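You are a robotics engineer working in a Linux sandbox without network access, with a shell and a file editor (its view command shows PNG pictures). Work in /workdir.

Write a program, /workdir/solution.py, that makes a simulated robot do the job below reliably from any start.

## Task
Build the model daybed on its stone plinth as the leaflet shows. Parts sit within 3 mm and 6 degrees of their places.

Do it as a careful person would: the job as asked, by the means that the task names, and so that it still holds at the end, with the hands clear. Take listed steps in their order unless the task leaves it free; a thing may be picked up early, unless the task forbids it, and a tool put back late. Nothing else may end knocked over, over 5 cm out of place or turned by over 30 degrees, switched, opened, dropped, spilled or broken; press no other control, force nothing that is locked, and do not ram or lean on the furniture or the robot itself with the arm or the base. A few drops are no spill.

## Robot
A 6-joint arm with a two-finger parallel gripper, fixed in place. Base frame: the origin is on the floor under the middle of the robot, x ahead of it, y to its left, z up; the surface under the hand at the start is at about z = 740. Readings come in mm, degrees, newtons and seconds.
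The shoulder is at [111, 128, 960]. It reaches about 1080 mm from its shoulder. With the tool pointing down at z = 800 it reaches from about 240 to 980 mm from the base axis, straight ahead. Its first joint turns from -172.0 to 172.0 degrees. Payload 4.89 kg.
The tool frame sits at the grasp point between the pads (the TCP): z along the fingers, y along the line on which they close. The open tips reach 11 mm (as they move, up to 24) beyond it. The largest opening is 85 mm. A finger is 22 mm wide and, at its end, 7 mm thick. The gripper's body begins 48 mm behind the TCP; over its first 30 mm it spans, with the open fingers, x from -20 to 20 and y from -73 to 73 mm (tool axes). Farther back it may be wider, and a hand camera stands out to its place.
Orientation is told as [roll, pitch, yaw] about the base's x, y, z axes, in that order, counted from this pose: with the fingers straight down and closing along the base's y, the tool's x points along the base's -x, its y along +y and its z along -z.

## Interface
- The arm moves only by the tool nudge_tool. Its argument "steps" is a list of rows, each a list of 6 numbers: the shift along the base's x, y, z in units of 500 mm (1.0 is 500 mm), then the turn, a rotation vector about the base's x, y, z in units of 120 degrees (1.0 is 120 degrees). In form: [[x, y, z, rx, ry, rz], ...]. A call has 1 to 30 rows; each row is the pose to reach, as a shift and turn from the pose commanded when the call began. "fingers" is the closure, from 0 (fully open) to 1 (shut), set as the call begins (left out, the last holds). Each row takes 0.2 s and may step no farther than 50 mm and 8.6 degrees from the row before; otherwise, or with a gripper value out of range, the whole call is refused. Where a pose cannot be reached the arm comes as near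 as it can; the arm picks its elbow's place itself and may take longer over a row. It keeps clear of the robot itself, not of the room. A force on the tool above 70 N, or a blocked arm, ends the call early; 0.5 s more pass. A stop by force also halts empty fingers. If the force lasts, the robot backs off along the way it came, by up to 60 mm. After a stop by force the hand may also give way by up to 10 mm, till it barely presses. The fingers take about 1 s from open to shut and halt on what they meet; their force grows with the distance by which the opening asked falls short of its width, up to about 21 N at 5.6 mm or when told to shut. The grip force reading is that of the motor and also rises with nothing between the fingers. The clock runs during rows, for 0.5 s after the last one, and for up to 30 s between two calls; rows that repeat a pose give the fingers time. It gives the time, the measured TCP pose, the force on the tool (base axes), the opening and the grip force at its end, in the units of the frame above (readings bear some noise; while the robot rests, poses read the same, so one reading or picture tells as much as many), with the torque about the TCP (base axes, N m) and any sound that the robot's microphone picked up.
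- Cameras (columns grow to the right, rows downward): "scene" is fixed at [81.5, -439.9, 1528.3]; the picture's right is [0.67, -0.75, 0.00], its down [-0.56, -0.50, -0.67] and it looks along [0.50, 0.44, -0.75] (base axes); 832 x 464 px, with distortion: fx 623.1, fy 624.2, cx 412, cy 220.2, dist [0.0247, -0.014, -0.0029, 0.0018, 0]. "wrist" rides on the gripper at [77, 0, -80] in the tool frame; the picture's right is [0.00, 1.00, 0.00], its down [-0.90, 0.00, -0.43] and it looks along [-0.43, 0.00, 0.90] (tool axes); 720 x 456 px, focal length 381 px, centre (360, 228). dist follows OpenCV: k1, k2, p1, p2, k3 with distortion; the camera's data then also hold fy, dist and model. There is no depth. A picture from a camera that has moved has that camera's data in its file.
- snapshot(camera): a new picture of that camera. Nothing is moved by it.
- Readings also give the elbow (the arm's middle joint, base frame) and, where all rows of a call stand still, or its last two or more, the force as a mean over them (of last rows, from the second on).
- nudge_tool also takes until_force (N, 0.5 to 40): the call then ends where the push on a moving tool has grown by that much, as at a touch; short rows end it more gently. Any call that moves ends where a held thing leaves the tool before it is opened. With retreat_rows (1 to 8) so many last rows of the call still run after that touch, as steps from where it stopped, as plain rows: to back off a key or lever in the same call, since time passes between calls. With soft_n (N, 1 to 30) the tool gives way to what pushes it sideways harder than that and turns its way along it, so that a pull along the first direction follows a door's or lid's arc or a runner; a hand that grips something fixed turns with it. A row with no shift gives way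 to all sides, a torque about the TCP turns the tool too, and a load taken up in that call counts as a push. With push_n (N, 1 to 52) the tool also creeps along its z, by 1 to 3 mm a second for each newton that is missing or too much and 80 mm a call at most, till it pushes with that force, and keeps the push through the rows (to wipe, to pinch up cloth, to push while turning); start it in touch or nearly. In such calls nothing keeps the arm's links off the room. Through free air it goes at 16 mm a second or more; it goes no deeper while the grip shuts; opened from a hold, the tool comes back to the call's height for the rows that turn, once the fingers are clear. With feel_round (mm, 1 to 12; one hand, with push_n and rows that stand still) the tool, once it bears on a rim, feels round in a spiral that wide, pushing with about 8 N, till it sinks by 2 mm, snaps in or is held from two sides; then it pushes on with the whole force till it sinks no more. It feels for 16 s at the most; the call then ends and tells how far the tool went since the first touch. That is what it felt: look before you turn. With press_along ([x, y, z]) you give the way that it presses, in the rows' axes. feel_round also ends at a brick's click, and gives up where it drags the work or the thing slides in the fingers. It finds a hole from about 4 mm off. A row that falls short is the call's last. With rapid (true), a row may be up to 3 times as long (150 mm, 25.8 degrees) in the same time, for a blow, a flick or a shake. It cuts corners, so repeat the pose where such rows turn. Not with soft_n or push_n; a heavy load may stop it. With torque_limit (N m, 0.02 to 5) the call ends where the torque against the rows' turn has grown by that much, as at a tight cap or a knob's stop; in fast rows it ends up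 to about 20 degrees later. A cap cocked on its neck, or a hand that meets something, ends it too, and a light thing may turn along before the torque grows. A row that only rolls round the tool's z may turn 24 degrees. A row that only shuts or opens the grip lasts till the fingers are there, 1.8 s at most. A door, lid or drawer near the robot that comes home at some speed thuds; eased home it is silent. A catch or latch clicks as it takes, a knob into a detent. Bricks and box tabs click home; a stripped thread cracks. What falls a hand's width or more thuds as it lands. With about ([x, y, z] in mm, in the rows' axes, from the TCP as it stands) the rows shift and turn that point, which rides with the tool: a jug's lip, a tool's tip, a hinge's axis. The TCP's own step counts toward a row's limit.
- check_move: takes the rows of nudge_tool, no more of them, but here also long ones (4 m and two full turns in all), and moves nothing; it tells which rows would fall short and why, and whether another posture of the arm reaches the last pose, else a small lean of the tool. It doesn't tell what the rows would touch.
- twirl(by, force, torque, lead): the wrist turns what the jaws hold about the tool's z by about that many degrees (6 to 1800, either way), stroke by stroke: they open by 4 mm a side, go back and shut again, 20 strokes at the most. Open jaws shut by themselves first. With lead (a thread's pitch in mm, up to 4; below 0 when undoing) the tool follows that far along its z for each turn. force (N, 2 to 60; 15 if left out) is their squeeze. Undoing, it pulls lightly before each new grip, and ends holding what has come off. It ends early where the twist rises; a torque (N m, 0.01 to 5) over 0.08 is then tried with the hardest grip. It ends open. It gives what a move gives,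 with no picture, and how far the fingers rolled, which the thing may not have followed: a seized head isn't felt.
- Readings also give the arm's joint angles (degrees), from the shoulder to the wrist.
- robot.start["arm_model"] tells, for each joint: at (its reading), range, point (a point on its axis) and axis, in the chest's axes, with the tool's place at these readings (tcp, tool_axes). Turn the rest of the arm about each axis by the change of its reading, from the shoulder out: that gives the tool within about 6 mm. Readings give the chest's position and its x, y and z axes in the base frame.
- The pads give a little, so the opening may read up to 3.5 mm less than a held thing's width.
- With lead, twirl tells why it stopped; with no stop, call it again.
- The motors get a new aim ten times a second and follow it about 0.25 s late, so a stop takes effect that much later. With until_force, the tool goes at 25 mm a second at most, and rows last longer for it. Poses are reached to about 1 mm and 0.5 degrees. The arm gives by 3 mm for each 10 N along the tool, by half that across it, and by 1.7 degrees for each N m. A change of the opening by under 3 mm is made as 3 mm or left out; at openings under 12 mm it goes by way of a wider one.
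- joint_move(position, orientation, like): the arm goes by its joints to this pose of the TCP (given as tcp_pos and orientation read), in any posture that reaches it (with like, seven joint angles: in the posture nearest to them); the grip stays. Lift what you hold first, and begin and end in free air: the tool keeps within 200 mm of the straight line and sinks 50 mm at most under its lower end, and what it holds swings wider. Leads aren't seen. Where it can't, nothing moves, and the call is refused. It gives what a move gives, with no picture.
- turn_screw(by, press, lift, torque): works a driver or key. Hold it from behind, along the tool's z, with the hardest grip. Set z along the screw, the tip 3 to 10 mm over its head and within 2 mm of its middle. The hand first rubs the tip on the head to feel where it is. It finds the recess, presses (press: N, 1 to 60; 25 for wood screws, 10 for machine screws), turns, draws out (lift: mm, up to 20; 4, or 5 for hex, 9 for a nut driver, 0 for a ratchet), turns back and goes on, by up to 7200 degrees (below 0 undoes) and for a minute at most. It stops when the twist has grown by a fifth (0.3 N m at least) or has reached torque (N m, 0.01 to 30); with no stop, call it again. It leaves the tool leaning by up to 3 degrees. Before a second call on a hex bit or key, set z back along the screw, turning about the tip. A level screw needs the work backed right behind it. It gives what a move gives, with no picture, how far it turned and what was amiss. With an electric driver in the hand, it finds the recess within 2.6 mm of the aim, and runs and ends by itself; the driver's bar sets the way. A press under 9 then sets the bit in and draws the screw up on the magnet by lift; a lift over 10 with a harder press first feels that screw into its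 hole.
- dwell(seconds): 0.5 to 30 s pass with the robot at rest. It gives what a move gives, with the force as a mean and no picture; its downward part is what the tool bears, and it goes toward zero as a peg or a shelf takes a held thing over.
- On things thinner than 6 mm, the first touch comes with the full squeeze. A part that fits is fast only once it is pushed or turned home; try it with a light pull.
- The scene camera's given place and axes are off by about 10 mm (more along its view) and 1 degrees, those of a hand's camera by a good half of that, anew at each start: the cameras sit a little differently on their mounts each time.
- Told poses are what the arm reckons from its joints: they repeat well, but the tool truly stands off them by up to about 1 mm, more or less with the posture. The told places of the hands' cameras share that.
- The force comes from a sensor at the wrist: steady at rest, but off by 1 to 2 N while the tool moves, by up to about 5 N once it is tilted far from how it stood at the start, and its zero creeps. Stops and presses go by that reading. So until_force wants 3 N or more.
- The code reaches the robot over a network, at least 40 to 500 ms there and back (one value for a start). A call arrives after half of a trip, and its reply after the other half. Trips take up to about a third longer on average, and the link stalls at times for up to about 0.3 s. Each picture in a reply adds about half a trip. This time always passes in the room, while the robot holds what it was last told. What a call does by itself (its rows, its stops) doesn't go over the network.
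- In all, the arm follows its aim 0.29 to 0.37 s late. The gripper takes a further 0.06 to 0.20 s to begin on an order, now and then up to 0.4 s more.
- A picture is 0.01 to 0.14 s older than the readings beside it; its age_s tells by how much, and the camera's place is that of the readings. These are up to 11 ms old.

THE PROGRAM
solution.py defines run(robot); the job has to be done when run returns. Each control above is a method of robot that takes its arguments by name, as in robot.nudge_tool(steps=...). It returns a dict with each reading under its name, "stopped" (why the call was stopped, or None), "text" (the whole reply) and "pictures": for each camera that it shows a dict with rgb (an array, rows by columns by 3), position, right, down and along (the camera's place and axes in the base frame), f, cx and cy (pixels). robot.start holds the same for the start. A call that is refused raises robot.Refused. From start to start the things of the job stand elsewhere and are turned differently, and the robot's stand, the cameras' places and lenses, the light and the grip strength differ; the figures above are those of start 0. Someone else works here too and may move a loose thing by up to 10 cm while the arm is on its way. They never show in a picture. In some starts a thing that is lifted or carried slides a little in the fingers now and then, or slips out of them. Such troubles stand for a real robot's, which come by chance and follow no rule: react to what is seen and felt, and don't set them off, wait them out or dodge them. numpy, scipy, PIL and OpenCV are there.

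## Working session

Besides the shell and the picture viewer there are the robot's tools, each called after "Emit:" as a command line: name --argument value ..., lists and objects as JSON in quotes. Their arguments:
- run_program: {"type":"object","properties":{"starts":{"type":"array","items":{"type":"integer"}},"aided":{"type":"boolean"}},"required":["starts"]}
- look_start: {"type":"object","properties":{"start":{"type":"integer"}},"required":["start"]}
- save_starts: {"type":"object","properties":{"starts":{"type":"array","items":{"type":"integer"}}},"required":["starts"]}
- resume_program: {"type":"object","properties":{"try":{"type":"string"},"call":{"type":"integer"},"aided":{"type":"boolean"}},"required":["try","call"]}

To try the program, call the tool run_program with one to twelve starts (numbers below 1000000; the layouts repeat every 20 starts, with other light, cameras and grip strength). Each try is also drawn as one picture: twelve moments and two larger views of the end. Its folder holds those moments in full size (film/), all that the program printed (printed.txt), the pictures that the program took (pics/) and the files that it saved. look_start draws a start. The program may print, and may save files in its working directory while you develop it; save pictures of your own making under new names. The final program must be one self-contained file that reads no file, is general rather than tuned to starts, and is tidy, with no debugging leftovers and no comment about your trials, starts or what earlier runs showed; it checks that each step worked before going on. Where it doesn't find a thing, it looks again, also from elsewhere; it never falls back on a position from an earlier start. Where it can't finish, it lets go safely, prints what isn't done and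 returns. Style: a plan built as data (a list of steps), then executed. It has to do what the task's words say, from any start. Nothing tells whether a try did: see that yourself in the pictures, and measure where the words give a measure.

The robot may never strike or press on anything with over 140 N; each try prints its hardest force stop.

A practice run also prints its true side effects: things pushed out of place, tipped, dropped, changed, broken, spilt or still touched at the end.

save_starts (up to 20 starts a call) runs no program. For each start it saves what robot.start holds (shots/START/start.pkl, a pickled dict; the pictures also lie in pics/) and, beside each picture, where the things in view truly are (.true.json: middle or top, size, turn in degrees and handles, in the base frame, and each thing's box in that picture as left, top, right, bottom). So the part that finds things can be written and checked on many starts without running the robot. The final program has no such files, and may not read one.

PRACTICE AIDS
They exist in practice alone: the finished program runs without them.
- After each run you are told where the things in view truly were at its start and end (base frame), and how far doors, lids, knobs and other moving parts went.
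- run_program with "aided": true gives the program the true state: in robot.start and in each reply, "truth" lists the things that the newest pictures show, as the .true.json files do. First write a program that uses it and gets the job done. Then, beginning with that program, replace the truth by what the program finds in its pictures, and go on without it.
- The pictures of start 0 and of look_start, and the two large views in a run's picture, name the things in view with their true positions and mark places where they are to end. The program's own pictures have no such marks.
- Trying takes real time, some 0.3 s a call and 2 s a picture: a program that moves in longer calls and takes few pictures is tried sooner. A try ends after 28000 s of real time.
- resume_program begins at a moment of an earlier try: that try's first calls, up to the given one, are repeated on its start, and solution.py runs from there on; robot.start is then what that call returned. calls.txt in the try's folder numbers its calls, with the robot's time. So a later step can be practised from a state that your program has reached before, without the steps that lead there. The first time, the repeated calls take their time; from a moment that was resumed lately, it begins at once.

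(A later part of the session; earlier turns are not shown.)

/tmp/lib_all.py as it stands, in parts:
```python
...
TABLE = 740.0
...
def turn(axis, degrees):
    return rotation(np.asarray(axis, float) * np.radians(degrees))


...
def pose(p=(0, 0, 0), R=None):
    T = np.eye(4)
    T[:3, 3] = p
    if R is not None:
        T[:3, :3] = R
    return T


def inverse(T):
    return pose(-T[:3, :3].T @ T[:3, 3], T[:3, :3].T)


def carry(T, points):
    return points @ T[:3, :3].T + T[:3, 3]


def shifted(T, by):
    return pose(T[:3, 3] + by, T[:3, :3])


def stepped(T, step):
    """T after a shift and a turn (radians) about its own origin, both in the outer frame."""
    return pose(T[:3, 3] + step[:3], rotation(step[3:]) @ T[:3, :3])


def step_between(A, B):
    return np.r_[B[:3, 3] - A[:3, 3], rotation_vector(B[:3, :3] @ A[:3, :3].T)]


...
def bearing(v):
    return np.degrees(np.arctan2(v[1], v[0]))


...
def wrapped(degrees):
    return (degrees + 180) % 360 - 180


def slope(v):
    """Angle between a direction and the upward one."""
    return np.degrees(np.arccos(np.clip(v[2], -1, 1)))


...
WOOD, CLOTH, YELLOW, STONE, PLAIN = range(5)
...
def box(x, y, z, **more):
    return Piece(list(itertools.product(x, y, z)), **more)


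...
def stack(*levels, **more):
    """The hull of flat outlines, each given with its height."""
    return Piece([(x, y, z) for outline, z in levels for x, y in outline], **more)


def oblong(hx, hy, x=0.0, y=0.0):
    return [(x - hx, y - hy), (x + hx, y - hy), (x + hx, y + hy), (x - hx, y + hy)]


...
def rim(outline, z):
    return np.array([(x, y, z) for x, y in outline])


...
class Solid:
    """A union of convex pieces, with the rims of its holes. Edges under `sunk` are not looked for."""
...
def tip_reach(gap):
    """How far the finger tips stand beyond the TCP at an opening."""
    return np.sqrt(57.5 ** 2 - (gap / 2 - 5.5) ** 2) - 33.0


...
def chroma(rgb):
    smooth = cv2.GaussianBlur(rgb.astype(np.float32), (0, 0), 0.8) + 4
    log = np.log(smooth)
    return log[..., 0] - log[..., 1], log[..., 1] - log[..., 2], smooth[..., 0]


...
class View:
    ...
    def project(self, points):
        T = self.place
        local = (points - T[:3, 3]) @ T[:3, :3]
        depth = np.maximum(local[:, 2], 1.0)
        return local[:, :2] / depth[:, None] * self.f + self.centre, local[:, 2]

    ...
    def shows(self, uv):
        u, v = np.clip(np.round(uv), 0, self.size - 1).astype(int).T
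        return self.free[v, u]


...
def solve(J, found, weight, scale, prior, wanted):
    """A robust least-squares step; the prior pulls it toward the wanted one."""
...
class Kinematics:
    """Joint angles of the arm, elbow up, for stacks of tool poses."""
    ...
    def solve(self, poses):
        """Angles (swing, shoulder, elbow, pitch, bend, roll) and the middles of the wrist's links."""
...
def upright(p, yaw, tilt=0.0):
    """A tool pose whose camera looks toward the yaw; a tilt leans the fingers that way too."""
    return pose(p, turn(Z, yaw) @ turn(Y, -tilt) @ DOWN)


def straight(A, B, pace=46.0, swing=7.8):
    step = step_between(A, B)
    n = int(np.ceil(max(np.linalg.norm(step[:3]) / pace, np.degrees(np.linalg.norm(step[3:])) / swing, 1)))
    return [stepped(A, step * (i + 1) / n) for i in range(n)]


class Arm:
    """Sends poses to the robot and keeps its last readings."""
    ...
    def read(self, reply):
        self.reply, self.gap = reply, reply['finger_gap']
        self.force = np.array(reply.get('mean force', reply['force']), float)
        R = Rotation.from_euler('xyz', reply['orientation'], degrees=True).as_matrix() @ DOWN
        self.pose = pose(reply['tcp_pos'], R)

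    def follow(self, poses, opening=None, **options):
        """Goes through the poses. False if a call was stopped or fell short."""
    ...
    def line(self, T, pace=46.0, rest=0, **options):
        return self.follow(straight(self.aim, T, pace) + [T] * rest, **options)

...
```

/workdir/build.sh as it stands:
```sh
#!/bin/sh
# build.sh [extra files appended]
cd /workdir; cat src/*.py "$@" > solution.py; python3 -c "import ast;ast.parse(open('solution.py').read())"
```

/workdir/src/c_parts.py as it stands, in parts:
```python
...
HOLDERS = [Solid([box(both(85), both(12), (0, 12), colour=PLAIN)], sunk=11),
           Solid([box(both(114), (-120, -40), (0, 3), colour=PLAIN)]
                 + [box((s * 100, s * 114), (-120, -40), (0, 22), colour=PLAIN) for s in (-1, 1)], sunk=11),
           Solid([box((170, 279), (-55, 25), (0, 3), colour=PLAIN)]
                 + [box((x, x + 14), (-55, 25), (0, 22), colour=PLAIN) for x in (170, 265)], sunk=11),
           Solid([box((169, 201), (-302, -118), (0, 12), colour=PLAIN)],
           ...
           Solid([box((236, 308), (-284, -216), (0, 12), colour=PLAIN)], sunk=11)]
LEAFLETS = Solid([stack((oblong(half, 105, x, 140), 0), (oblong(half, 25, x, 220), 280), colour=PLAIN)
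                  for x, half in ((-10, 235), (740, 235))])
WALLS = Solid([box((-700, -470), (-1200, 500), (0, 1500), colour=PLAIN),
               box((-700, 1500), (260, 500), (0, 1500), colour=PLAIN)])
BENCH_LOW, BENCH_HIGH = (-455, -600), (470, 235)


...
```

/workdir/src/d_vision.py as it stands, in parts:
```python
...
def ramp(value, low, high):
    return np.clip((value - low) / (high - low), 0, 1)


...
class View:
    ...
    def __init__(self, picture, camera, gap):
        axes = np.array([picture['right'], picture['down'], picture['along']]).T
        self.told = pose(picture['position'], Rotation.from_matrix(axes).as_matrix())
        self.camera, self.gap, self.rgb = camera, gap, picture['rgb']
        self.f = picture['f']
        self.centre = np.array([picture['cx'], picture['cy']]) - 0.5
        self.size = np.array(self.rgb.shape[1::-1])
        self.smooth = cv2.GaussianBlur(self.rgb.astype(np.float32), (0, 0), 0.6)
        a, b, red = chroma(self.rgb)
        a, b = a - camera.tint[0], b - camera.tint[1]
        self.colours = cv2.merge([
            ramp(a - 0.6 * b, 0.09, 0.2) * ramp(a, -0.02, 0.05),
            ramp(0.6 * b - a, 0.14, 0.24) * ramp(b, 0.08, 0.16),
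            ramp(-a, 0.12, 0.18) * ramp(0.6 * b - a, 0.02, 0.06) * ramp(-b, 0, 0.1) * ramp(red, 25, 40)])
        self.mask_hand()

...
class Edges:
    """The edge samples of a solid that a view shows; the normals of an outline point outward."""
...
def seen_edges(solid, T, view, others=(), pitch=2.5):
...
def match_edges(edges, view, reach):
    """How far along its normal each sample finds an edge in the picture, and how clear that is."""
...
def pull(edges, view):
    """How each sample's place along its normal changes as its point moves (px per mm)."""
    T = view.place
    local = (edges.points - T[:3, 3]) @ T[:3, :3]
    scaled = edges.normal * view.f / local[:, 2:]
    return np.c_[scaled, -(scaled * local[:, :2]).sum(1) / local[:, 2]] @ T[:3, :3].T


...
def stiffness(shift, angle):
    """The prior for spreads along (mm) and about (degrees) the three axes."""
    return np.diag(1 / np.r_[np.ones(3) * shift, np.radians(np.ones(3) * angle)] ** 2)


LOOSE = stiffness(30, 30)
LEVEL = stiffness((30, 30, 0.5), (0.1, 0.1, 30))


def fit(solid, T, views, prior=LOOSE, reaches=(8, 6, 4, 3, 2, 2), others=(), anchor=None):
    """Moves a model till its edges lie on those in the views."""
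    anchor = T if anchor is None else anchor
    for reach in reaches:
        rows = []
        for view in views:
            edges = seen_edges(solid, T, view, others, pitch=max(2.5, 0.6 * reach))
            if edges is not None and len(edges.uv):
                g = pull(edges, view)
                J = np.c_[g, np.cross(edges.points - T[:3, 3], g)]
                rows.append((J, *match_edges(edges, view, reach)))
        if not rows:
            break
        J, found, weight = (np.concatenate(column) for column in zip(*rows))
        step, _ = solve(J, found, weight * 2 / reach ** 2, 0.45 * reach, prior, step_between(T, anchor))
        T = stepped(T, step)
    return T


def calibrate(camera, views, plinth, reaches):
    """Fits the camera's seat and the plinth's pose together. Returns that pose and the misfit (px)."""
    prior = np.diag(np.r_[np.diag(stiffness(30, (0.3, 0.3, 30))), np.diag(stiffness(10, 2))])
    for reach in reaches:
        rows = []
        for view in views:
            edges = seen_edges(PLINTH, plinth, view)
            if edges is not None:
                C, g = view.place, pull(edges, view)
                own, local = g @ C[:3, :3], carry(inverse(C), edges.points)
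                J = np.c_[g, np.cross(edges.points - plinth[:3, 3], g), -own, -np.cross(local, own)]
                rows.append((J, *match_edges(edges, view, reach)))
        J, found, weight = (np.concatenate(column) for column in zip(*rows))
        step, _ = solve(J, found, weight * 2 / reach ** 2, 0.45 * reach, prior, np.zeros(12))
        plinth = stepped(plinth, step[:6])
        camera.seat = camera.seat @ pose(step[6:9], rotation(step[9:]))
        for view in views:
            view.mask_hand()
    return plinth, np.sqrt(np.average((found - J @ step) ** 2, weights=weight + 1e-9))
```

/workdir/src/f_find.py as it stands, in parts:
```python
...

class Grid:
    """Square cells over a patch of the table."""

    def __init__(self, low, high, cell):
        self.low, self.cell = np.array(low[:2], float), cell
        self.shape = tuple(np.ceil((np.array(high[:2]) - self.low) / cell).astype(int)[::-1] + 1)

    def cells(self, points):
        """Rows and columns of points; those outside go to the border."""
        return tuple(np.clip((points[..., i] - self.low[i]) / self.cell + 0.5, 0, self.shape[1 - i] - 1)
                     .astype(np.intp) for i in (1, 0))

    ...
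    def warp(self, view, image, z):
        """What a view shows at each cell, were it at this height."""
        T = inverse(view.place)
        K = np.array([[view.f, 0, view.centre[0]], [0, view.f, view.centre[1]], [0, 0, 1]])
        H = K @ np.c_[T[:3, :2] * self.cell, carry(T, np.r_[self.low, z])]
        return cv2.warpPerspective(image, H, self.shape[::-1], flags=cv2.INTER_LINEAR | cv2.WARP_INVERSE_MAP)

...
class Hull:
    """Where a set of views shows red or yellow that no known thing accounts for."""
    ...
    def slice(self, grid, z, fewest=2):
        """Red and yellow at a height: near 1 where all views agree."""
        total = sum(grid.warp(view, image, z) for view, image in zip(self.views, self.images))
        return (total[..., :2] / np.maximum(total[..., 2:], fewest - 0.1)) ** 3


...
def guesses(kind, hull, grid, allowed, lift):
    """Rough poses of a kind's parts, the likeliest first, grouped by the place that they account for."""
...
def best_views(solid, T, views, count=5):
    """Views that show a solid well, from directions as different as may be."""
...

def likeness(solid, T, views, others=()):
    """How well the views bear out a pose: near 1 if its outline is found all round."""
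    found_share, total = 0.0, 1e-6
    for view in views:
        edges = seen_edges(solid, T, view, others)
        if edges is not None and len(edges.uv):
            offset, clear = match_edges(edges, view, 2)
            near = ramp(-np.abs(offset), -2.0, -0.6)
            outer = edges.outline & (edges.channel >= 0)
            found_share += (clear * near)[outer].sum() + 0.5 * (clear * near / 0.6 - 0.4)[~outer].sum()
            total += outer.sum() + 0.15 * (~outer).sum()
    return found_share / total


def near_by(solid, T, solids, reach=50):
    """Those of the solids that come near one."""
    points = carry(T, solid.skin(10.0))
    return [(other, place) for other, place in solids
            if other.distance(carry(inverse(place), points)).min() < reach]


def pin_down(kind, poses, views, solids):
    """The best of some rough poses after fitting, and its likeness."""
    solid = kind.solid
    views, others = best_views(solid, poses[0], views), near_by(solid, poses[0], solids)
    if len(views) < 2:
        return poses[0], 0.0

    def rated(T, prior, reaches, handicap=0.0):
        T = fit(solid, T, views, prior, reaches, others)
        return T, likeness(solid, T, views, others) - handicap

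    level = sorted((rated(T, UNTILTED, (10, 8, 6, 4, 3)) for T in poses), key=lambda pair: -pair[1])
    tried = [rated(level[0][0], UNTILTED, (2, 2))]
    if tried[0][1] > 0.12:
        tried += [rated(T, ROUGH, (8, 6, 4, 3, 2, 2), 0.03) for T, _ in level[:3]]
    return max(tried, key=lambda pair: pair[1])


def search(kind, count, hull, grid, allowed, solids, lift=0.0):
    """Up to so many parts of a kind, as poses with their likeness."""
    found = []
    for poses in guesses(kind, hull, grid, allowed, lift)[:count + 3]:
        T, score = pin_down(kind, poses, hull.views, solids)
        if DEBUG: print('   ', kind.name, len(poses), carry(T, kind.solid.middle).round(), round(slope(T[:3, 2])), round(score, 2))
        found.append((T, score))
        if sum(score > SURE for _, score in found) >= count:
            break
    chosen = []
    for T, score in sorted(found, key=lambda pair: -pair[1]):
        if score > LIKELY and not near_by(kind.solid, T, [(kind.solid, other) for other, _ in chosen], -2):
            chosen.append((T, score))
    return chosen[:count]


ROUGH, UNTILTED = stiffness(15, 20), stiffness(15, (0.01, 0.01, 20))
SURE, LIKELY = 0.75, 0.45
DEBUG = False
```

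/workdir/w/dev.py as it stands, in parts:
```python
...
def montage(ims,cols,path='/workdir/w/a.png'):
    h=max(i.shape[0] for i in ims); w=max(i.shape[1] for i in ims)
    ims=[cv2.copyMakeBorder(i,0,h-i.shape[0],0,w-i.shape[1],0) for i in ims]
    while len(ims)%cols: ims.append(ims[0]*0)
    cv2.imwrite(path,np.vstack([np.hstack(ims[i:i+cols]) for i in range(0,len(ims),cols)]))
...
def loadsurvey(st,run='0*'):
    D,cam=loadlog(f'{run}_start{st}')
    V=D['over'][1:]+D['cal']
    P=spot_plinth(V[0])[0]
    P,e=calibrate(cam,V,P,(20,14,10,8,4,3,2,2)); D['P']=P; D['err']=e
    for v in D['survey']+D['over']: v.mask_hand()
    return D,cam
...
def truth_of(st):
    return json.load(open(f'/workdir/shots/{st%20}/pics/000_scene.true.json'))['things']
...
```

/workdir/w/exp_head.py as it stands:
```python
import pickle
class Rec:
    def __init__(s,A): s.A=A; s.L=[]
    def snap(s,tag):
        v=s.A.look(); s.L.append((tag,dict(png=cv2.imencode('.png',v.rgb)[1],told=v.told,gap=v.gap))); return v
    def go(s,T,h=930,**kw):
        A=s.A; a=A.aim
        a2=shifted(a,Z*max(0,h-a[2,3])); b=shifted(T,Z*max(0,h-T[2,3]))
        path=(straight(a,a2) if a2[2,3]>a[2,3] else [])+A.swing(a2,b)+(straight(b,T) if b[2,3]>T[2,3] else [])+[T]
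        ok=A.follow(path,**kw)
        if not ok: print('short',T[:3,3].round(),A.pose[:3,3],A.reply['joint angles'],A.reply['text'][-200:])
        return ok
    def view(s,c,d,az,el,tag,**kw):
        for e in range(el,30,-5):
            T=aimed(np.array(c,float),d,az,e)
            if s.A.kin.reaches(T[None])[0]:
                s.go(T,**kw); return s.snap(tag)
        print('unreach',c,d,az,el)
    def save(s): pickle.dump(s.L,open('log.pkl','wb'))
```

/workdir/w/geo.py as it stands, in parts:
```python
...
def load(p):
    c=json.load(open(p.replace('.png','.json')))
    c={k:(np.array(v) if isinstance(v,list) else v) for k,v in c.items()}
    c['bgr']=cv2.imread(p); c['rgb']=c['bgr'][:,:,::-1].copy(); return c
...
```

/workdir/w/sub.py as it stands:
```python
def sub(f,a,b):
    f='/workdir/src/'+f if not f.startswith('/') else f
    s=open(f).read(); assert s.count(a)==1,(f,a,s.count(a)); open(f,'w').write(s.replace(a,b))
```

View /workdir/w/a.png

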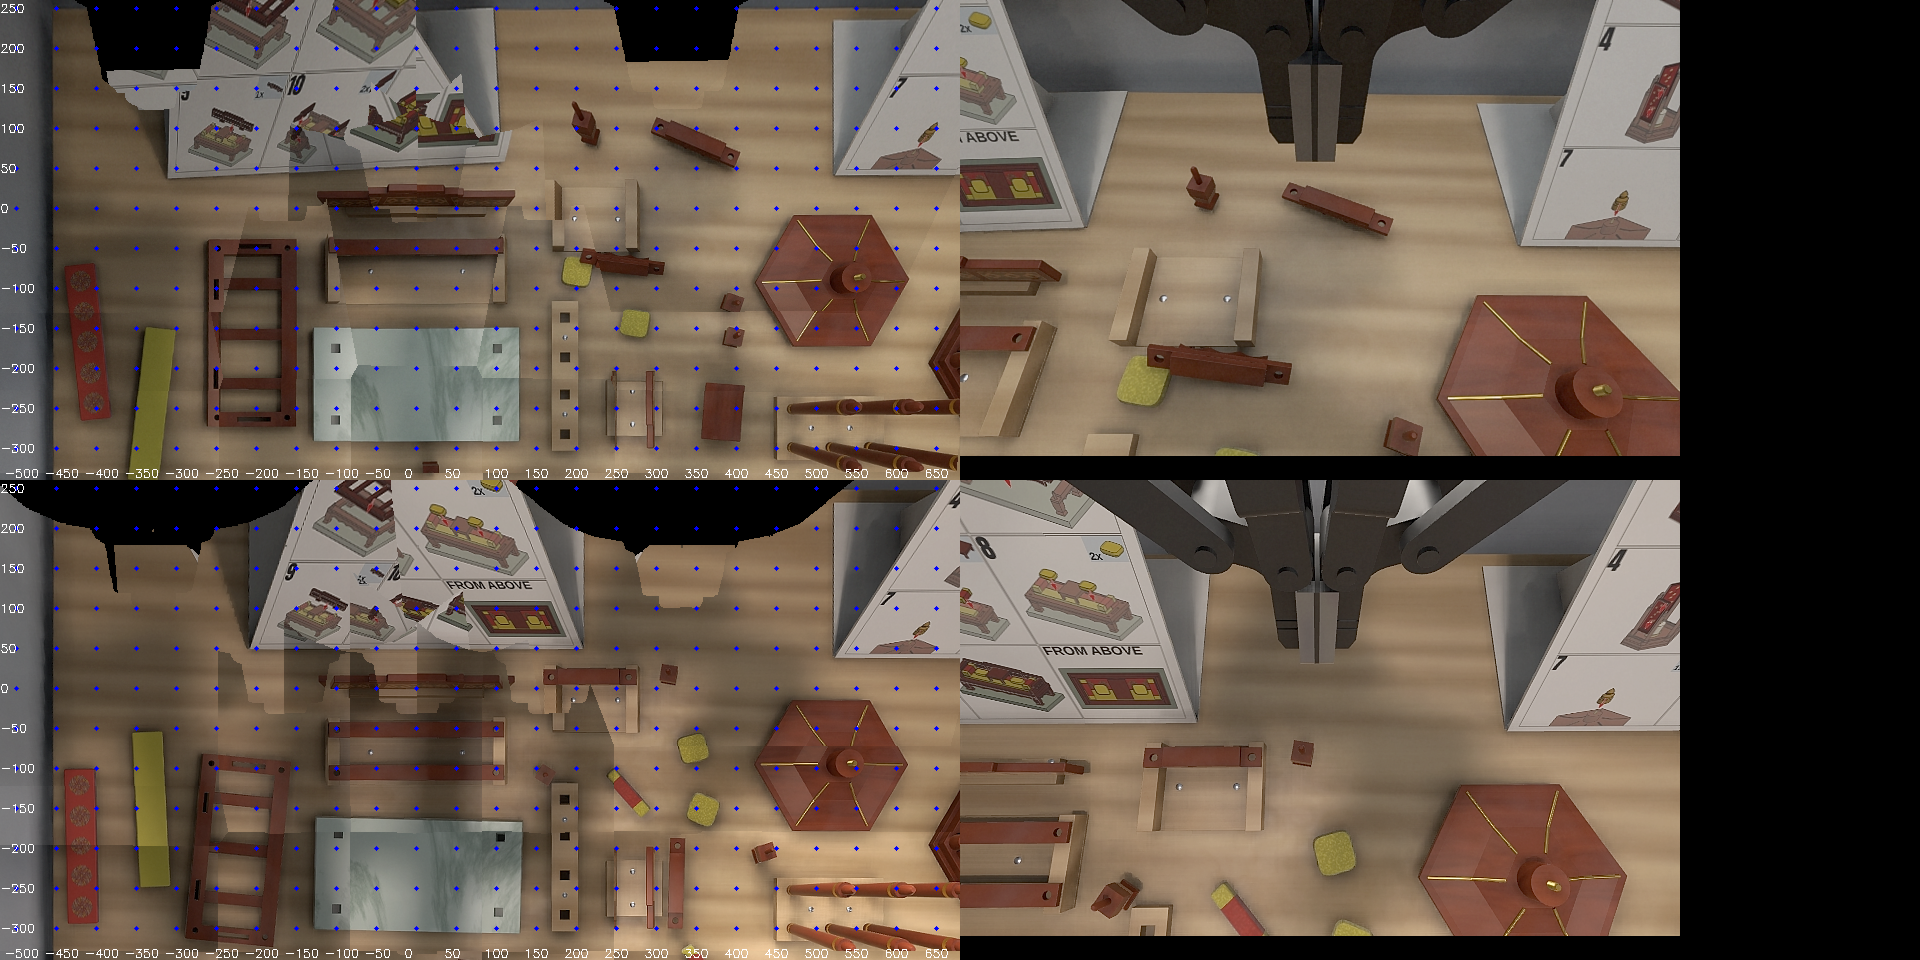

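```bash
cd /workdir && cat > w/t.py <<'EOF'
exec(open('/workdir/w/dev.py').read())
for st in (7,0,1,4):
    D,cam=loadsurvey(st); S=D['S']; out=[]
    for name,p in (('paper',(0,60,13)),('paper2',(530,100,0)),('table',(-100,-520,0)),('table2',(330,-330,0)),('plinth',None),('wall',(-480,-200,80))):
        q=carry(S,np.array(p,float)) if p else D['P'][:3,3]+16*Z
        vals=[]
        for v in D['survey']:
            uv,_=v.project(q[None])
            if v.shows(uv)[0]:
                a,b,r=chroma(v.rgb); u,w=uv[0].astype(int); vals.append((np.median(a[w-2:w+3,u-2:u+3])-cam.tint[0],np.median(b[w-2:w+3,u-2:u+3])-cam.tint[1]))
        vals=np.array(vals); out.append(f'{name} {vals.min(0)}..{vals.max(0)}')
    print(st,np.round(cam.tint,2),*out,sep='\n  ')
kin=Kinematics(pickle.load(open('shots/1/start.pkl','rb')))
for z in (765,790,820,860,900,960):
    r=np.arange(900,1020); q=kin.solve(np.array([upright((x,0,z),0) for x in r]))[0][:,2]
    print(z,[r[q>e].max() for e in (15,12,8,4)])
for st in range(20):
    tr=truth_of(st); b=[t for t in tr if 'backrest' in t['name']][0]; S=pose((*b['centre'][:2],TABLE),turn(Z,b['yaw']))
    far=[(t['name'][-9:],round(np.hypot(*t['centre'][:2]))) for t in tr if np.hypot(*t['centre'][:2])>955]
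    wall=[(t['name'][:6],round(carry(inverse(S),np.array(t['centre']))[0]),round(wrapped(t['yaw']-b['yaw'])%180)) for t in tr if carry(inverse(S),np.array(t['centre']))[0]<-370]
    print(st,far,wall)
EOF
python3 w/t.py
```

```text
7
  [0.19 0.3 ]
  paper [-0.15 -0.25]..[-0.14 -0.24]
  paper2 [-0.2  -0.29]..[-0.19 -0.28]
  table [-0.   -0.02]..[0.02 0.02]
  table2 [-0.03 -0.03]..[-0.01  0.01]
  plinth [-0.3  -0.26]..[-0.24 -0.23]
  wall [-0.22 -0.34]..[-0.21 -0.34]
0
  [0.23 0.32]
  paper [-0.16 -0.26]..[-0.15 -0.25]
  paper2 [-0.2  -0.28]..[-0.18 -0.27]
  table [-0.03 -0.03]..[0.02 0.01]
  table2 [-0.02  0.01]..[-0.    0.08]
  plinth [-0.29 -0.26]..[-0.24 -0.23]
  wall [-0.24 -0.34]..[-0.22 -0.32]
1
  [0.24 0.31]
  paper [-0.16 -0.25]..[-0.15 -0.24]
  paper2 [-0.21 -0.3 ]..[-0.2  -0.27]
  table [-0.05 -0.04]..[0.01 0.03]
  table2 [-0.01 -0.02]..[-0.    0.01]
  plinth [-0.31 -0.27]..[-0.24 -0.22]
  wall [-0.23 -0.34]..[-0.23 -0.34]
4
  [0.16 0.3 ]
  paper [-0.15 -0.25]..[-0.14 -0.25]
  paper2 [-0.2  -0.28]..[-0.18 -0.26]
  table [-0.02 -0.04]..[0.02 0.04]
  table2 [-0.04 -0.07]..[ 0.   -0.01]
  plinth [-0.26 -0.25]..[-0.21 -0.22]
  wall [-0.2  -0.33]..[-0.19 -0.31]
765 [np.int64(978), np.int64(981), np.int64(983), np.int64(984)]
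790 [np.int64(976), np.int64(979), np.int64(981), np.int64(983)]
820 [np.int64(973), np.int64(976), np.int64(978), np.int64(979)]
860 [np.int64(967), np.int64(969), np.int64(972), np.int64(973)]
900 [np.int64(959), np.int64(961), np.int64(964), np.int64(965)]
960 [np.int64(943), np.int64(945), np.int64(948), np.int64(949)]
0 [] [('red mo', -417, 91)]
1 [('ort apron', 1045), ('model pad', 999), (' backrest', 972), ('l bolster', 957)] [('red mo', -411, 96)]
2 [] [('red mo', -402, 92)]
3 [] [('red mo', -403, 86)]
4 [] [('red mo', -402, 89)]
5 [('ort apron', 1008)] [('red mo', -372, 109)]
6 [('ort apron', 957)] [('red mo', -408, 90)]
7 [('model leg', 1005), ('ort apron', 1027)] [('red mo', -409, 96)]
8 [('l cushion', 958)] [('red mo', -405, 86)]
9 [('ort apron', 984)] [('red mo', -411, 90)]
10 [] []
11 [('model leg', 1020), ('ort apron', 1105), (' backrest', 956)] [('red mo', -394, 89)]
12 [('ort apron', 964)] []
13 [('l bolster', 1037)] [('red mo', -396, 87)]
14 [('model leg', 955), ('ort apron', 955)] [('red mo', -405, 93)]
15 [] [('red mo', -412, 86)]
16 [] [('red mo', -400, 89)]
17 [('ort apron', 983), (' backrest', 956)] [('red mo', -406, 97)]
18 [] [('red mo', -408, 92)]
19 [] [('red mo', -395, 101)]
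```

```bash
cd /workdir && cat > w/e3.py <<'EOF'
def run(robot):
    A=Arm(robot); R=Rec(A)
    tr=robot.start['truth']
    b=[t for t in tr if 'backrest' in t['name']][0]; S=pose((*b['centre'][:2],TABLE),turn(Z,b['yaw']))
    for y,z in ((-250,70),(-150,250)):
        T=upright(carry(S,np.array([-425,y,z])),b['yaw']+180,30); R.go(T,h=900,opening=0)
        ok=A.follow(straight(T,shifted(T,-110*S[:3,0]),3),until_force=4)
        low=carry(inverse(S)@A.pose,np.array([(x,0,tip_reach(0)) for x in (-11,11)]))
        print(ok,A.reply['stopped'],A.force,low.round(1))
        A.line(T)
EOF
./build.sh w/exp_head.py w/e3.py
```

```text
(no output)
```

Emit:
run_program --starts '[0,15]' --aided true

```text
start 0: the program ran to its end; ended at 15 s after 6 calls; force stops 0; side effects: none; picture: runs/010_start0/film.png
truly, at the start (base frame, mm): stone plinth middle [574.0, 81.0, 748.0], turned -91.0 degrees; model leg middle [697.0, -79.0, 770.0], turned 59.0 degrees; model leg middle [596.0, -344.0, 770.0], turned -73.0 degrees; model leg middle [818.0, -234.0, 770.0], turned -10.0 degrees; model leg middle [423.0, 185.0, 770.0], turned -143.0 degrees; short apron middle [561.0, -242.0, 751.0], turned -1.0 degrees; long apron middle [700.0, 83.0, 756.0], turned -90.0 degrees; short apron middle [815.0, -142.0, 761.0], turned -90.0 degrees; long apron middle [750.0, 83.0, 756.0], turned -90.0 degrees; seat frame middle [604.0, 307.0, 746.0], turned -5.0 degrees; yellow model pad middle [653.0, 415.0, 746.0], turned 3.0 degrees; red model pad middle [608.0, 500.0, 746.0], turned 1.0 degrees; model backrest middle [805.0, 83.0, 764.0], turned -90.0 degrees; model armrest middle [555.0, -166.0, 760.0], turned 0.0 degrees; model armrest middle [555.0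, -212.0, 760.0], turned 0.0 degrees; model bolster middle [676.0, -182.0, 747.0], turned -48.0 degrees
truly, at the end (base frame, mm): stone plinth middle [574.0, 81.0, 748.0], turned -91.0 degrees; model leg middle [697.0, -79.0, 770.0], turned 59.0 degrees; model leg middle [596.0, -344.0, 770.0], turned -73.0 degrees; model leg middle [818.0, -234.0, 770.0], turned -10.0 degrees; model leg middle [423.0, 185.0, 770.0], turned -143.0 degrees; short apron middle [561.0, -242.0, 751.0], turned -1.0 degrees; long apron middle [700.0, 83.0, 756.0], turned -90.0 degrees; short apron middle [815.0, -142.0, 761.0], turned -90.0 degrees; long apron middle [750.0, 83.0, 756.0], turned -90.0 degrees; seat frame middle [604.0, 307.0, 746.0], turned -5.0 degrees; yellow model pad middle [653.0, 415.0, 746.0], turned 3.0 degrees; red model pad middle [608.0, 500.0, 746.0], turned 1.0 degrees; model backrest middle [805.0, 83.0, 764.0], turned -90.0 degrees; model armrest middle [555.0, -166.0, 760.0], turned 0.0 degrees; model armrest middle [555.0, -212.0, 760.0], turned 0.0 degrees; model bolster middle [676.0, -182.0, 747.0], turned -48.0 degrees
False stopped in row 9: the force on the tool changed by as much as was asked; the commanded pose now lies on the row's line, as far along as the tool got [ 1.  -3.3  0.4] [[-467.5 -249.6   54.2]
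 [-448.4 -249.7   43.2]]
False stopped in row 9: the force on the tool changed by as much as was asked; the commanded pose now lies on the row's line, as far along as the tool got [ 0.7 -2.7  0.2] [[-467.5 -150.2  235.2]
 [-448.4 -150.1  224.2]]

start 15: the program ran to its end; ended at 14 s after 6 calls; force stops 0; side effects: none; picture: runs/010_start15/film.png
truly, at the start (base frame, mm): stone plinth middle [612.0, 182.0, 748.0], turned -175.0 degrees; model leg middle [708.0, 51.0, 770.0], turned -180.0 degrees; model leg middle [799.0, -116.0, 770.0], turned 47.0 degrees; model leg middle [827.0, -76.0, 770.0], turned 110.0 degrees; short apron middle [865.0, -42.0, 761.0], turned -90.0 degrees; long apron middle [800.0, 183.0, 756.0], turned -90.0 degrees; short apron middle [915.0, -42.0, 761.0], turned -90.0 degrees; long apron middle [850.0, 183.0, 756.0], turned -90.0 degrees; seat frame middle [722.0, 378.0, 746.0], turned 5.0 degrees; yellow model pad middle [681.0, 525.0, 746.0], turned 2.0 degrees; red model pad middle [663.0, 595.0, 746.0], turned -4.0 degrees; model backrest middle [905.0, 183.0, 764.0], turned -90.0 degrees; model armrest middle [655.0, -66.0, 760.0], turned 0.0 degrees; model armrest middle [655.0, -112.0, 760.0], turned 0.0 degrees; model bolster middle [514.0, 39.0, 747.0], turned 7.0 degrees; model cushion middle [581.0, -184.0, 747.0], turned 71.0 degrees
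truly, at the end (base frame, mm): stone plinth middle [612.0, 182.0, 748.0], turned -175.0 degrees; model leg middle [570.0, 326.0, 770.0], turned 172.0 degrees; model leg middle [708.0, 51.0, 770.0], turned -180.0 degrees; model leg middle [799.0, -116.0, 770.0], turned 47.0 degrees; model leg middle [827.0, -76.0, 770.0], turned 110.0 degrees; short apron middle [865.0, -42.0, 761.0], turned -90.0 degrees; long apron middle [800.0, 183.0, 756.0], turned -90.0 degrees; short apron middle [915.0, -42.0, 761.0], turned -90.0 degrees; long apron middle [850.0, 183.0, 756.0], turned -90.0 degrees; seat frame middle [722.0, 378.0, 746.0], turned 5.0 degrees; yellow model pad middle [681.0, 525.0, 746.0], turned 2.0 degrees; red model pad middle [663.0, 595.0, 746.0], turned -4.0 degrees; model backrest middle [905.0, 183.0, 764.0], turned -90.0 degrees; model armrest middle [655.0, -66.0, 760.0], turned 0.0 degrees; model armrest middle [655.0, -112.0, 760.0], turned 0.0 degrees; model bolster middle [514.0, 39.0, 747.0], turned 7.0 degrees
False stopped in row 10: the force on the tool changed by as much as was asked; the commanded pose now lies on the row's line, as far along as the tool got [-0.7 -2.4 -0.1] [[-467.3 -250.    54.7]
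 [-448.2 -250.    43.7]]
False stopped in row 9: the force on the tool changed by as much as was asked; the commanded pose now lies on the row's line, as far along as the tool got [-1.  -2.4  0.8] [[-467.6 -150.2  234.6]
 [-448.5 -150.2  223.6]]
```

```bash
cd /workdir && python3 - <<'EOF'
exec(open('/workdir/w/sub.py').read())
sub('c_parts.py','''LEAFLETS = Solid([stack((oblong(half, 105, x, 140), 0), (oblong(half, 25, x, 220), 280), colour=PLAIN)
                  for x, half in ((-10, 235), (740, 235))])
WALLS = Solid([box((-700, -470), (-1200, 500), (0, 1500), colour=PLAIN),
               box((-700, 1500), (260, 500), (0, 1500), colour=PLAIN)])
BENCH_LOW, BENCH_HIGH = (-455, -600), (470, 235)
''','''WALLS = Solid([box((-700, -467), (-1200, 500), (0, 1500), colour=PLAIN),
               box((-700, 1500), (255, 500), (0, 1500), colour=PLAIN)])
BENCH = rim([(-455, -600), (600, -600), (600, 240), (-455, 240)], 0)
# A leaflet leans on its stand; it is told from the middle of its lower edge.
LEAFLET = Solid([stack((oblong(214, 104, 0, 98), 0), (oblong(214, 28, 0, 174), 268), colour=PLAIN)])
''')
sub('d_vision.py',"ramp(-b, 0, 0.1) * ramp(red, 25, 40)])","ramp(-b, 0, 0.1) * ramp(red, 25, 40),\n            ramp(-a, 0.06, 0.11) * ramp(-b, 0.14, 0.2)])")
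s=open('src/d_vision.py').read()
i=s.index('def fit('); j=s.index('def calibrate(')
s=s[:i]+'''def alone(solid):
    return [(solid, np.eye(4))]


def group_edges(group, T, view, others, pitch=2.5):
    """The edges that a view shows of solids that are fixed to one another."""
    placed = [(solid, T @ local) for solid, local in group]
    found = [seen_edges(*member, view, [*others, *(m for m in placed if m is not member)], pitch)
             for member in placed]
    found = [vars(edges).values() for edges in found if edges is not None and len(edges.uv)]
    return Edges(*map(np.concatenate, zip(*found))) if found else None


def fit(group, T, views, prior, reaches, others=()):
    """Moves a group of solids till their edges lie on those in the views."""
    anchor = T
    for reach in reaches:
        rows = []
        for view in views:
            edges = group_edges(group, T, view, others, max(2.5, 0.6 * reach))
            if edges is not None:
                g = pull(edges, view)
                found, clear = match_edges(edges, view, reach)
                rows.append((np.c_[g, np.cross(edges.points - T[:3, 3], g)], found,
                             clear * min(1, 60 / len(clear))))
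        if not rows:
            break
        J, found, weight = (np.concatenate(column) for column in zip(*rows))
        step, _ = solve(J, found, weight * 3 / reach, 0.45 * reach, prior, step_between(T, anchor))
        T = stepped(T, step)
    return T


def likeness(group, T, views, others=()):
    """How well the views bear out a pose: near 1 if its outline is found all round."""
    found, total = 0.0, 1e-6
    for view in views:
        edges = group_edges(group, T, view, others)
        if edges is not None:
            offset, clear = match_edges(edges, view, 2)
            clear = clear * ramp(-np.abs(offset), -2.0, -0.6)
            outer = edges.outline & (edges.channel >= 0)
            found += clear[outer].sum() + 0.5 * (clear[~outer] / 0.6 - 0.4).sum()
            total += outer.sum() + 0.15 * (~outer).sum()
    return found / total


'''+s[j:]
s=s.replace('''LOOSE = stiffness(30, 30)
LEVEL = stiffness((30, 30, 0.5), (0.1, 0.1, 30))
''','''FREE, UNTILTED = stiffness(15, 20), stiffness(15, (0.01, 0.01, 20))
SLIDING = stiffness((15, 15, 0.3), (0.01, 0.01, 10))
COARSE, FINE = (10, 8, 6, 4, 3), (4, 3, 2, 2)
''')
open('src/d_vision.py','w').write(s)
s=open('src/f_find.py').read()
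i=s.index('def likeness('); j=s.index('def near_by(')
s=s[:i]+s[j:]
i=s.index('def pin_down(')
s=s[:i]+'''def pin_down(kind, poses, views, solids):
    """The best of some rough poses after fitting, and its likeness. Its tilt is kept if that will do."""
    group = alone(kind.solid)
    views, others = best_views(kind.solid, poses[0], views), near_by(kind.solid, poses[0], solids)
    if len(views) < 2:
        return poses[0], 0.0

    def rated(T, prior, reaches, handicap=0.0):
        T = fit(group, T, views, prior, reaches, others)
        return T, likeness(group, T, views, others) - handicap

    kept = sorted((rated(T, UNTILTED, COARSE) for T in poses), key=lambda pair: -pair[1])
    tried = [rated(kept[0][0], UNTILTED, (2, 2))]
    if tried[0][1] > 0.12:
        tried += [rated(T, FREE, (8, 6) + FINE, 0.04) for T, _ in kept[:3]]
    return max(tried, key=lambda pair: pair[1])


def search(kind, count, hull, grid, allowed, solids, lift=0.0):
    """Up to so many parts of a kind, as poses with their likeness."""
    found = []
    for poses in guesses(kind, hull, grid, allowed, lift)[:count + 3]:
        found.append(pin_down(kind, poses, hull.views, solids))
        if DEBUG: print('   ', kind.name, len(poses), carry(found[-1][0], kind.solid.middle).round(), round(slope(found[-1][0][:3, 2])), round(found[-1][1], 2))  #DBG
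        if sum(score > SURE for _, score in found) >= count:
            break
    chosen = []
    for T, score in sorted(found, key=lambda pair: -pair[1]):
        taken = [(kind.solid, other) for other, _ in chosen] + [s for s in solids if s[0].colours[0] != PLAIN]
        if score > LIKELY and not near_by(kind.solid, T, taken, -3):
            chosen.append((T, score))
    return chosen[:count]


def find_leaflets(views, bench):
    """The leaflets at the back of the bench, by their pale lower edges."""
    corners = carry(bench, BENCH)
    grid = Grid(corners.min(0) - 200, corners.max(0) + 200, 3.0)
    seen = sum(grid.warp(v, np.dstack([v.colours[..., 3] * v.free, v.free]), TABLE + 2) for v in views)
    pale = (seen[..., 0] + 0.05) / (seen[..., 1] + 0.1)
    edge, side = np.linspace(-204, 204, 24), np.linspace(6, 60, 8)
    inner, outer = (np.array([(x, -5 * s, 0) for x in edge]
                             + [(k * (210 + 6 * s), y, 0) for k in (-1, 1) for y in side]) for s in (-1, 1))
    found = []
    for xs in (np.arange(-200, 200, 4), np.arange(600, 850, 4)):
        places = carry(bench, np.array([(x, y, 0) for x in xs for y in np.arange(-20, 120, 4)]))
        rated = []
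        for yaw in range(-20, 21, 2):
            R = bench[:3, :3] @ turn(Z, yaw)
            score = (pale[grid.cells(places[:, None] + inner @ R.T)]
                     - pale[grid.cells(places[:, None] + outer @ R.T)]).mean(1)
            rated.append((score.max(), pose(places[score.argmax()], R)))
        score, T = max(rated, key=lambda pair: pair[0])
        if DEBUG: print('leaflet', round(score, 2), carry(inverse(bench), T[:3, 3]).round(), round(bearing((inverse(bench) @ T)[:3, 0])))  #DBG
        if score > 0.12:
            found.append((LEAFLET, T))
    return found


DEBUG = False  #DBG
'''
s=s.replace('''class Grid:''','''SURE, LIKELY = 0.7, 0.45


class Grid:''')
open('src/f_find.py','w').write(s)
EOF
cat > w/t.py <<'EOF'
exec(open('/workdir/w/dev.py').read())
DEBUG=True
for st in (7,0,1,4):
    D,cam=loadsurvey(st,'009'); S=D['S']; V=D['survey']+D['over']
    t=time.time(); L=find_leaflets(V,S); print(time.time()-t, 'holders',likeness([(h,np.eye(4)) for h in HOLDERS],S,V),likeness([(h,np.eye(4)) for h in HOLDERS],shifted(S,(4,4,0)),V))
    print(step_between(S,fit([(h,np.eye(4)) for h in HOLDERS],S,V[5:],SLIDING,FINE)))
    if st in (7,1):
        known=[]
        cs=carry(S,BENCH); grid=Grid(cs.min(0),cs.max(0),5.0); hull=Hull(V,[])
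        H=np.zeros(grid.shape)
        for z in range(5,220,10): H[hull.slice(grid,TABLE+z,3).sum(2)>0.4]=z
        cv2.imwrite(f'w/{"a" if st==7 else "b"}.png',cv2.applyColorMap(cv2.resize(H[::-1].astype(np.uint8),None,fx=3,fy=3,interpolation=0),cv2.COLORMAP_JET))
montage([cv2.imread('w/a.png'),cv2.imread('w/b.png')],2)
EOF
python3 w/t.py
```

```text
leaflet 0.74 [-104.   48.    0.] 2
leaflet 0.47 [728.  40.   0.] 0
0.6607482433319092 holders 1.1310141817729502 -0.3194297061350874
[ 0.69 -0.62  0.2  -0.   -0.    0.  ]
leaflet 0.76 [-4. 48.  0.] 0
leaflet 0.45 [732.  36.   0.] 0
0.4954712390899658 holders 1.1752763388763754 -0.7689932884204037
[-0.62 -0.1   0.1  -0.   -0.   -0.  ]
leaflet 0.73 [-24.  52.   0.] 0
leaflet 0.47 [728.  40.   0.] 0
0.5255022048950195 holders 1.061427329945924 -0.8449146771098615
[ 0.23  0.42 -0.56  0.   -0.    0.  ]
leaflet 0.8 [-8. 52.  0.] -2
leaflet 0.44 [732.  36.   0.] 0
0.3861274719238281 holders 1.1655442755375087 -0.8064274081683844
[-0.18 -0.26 -0.01 -0.   -0.   -0.  ]
```

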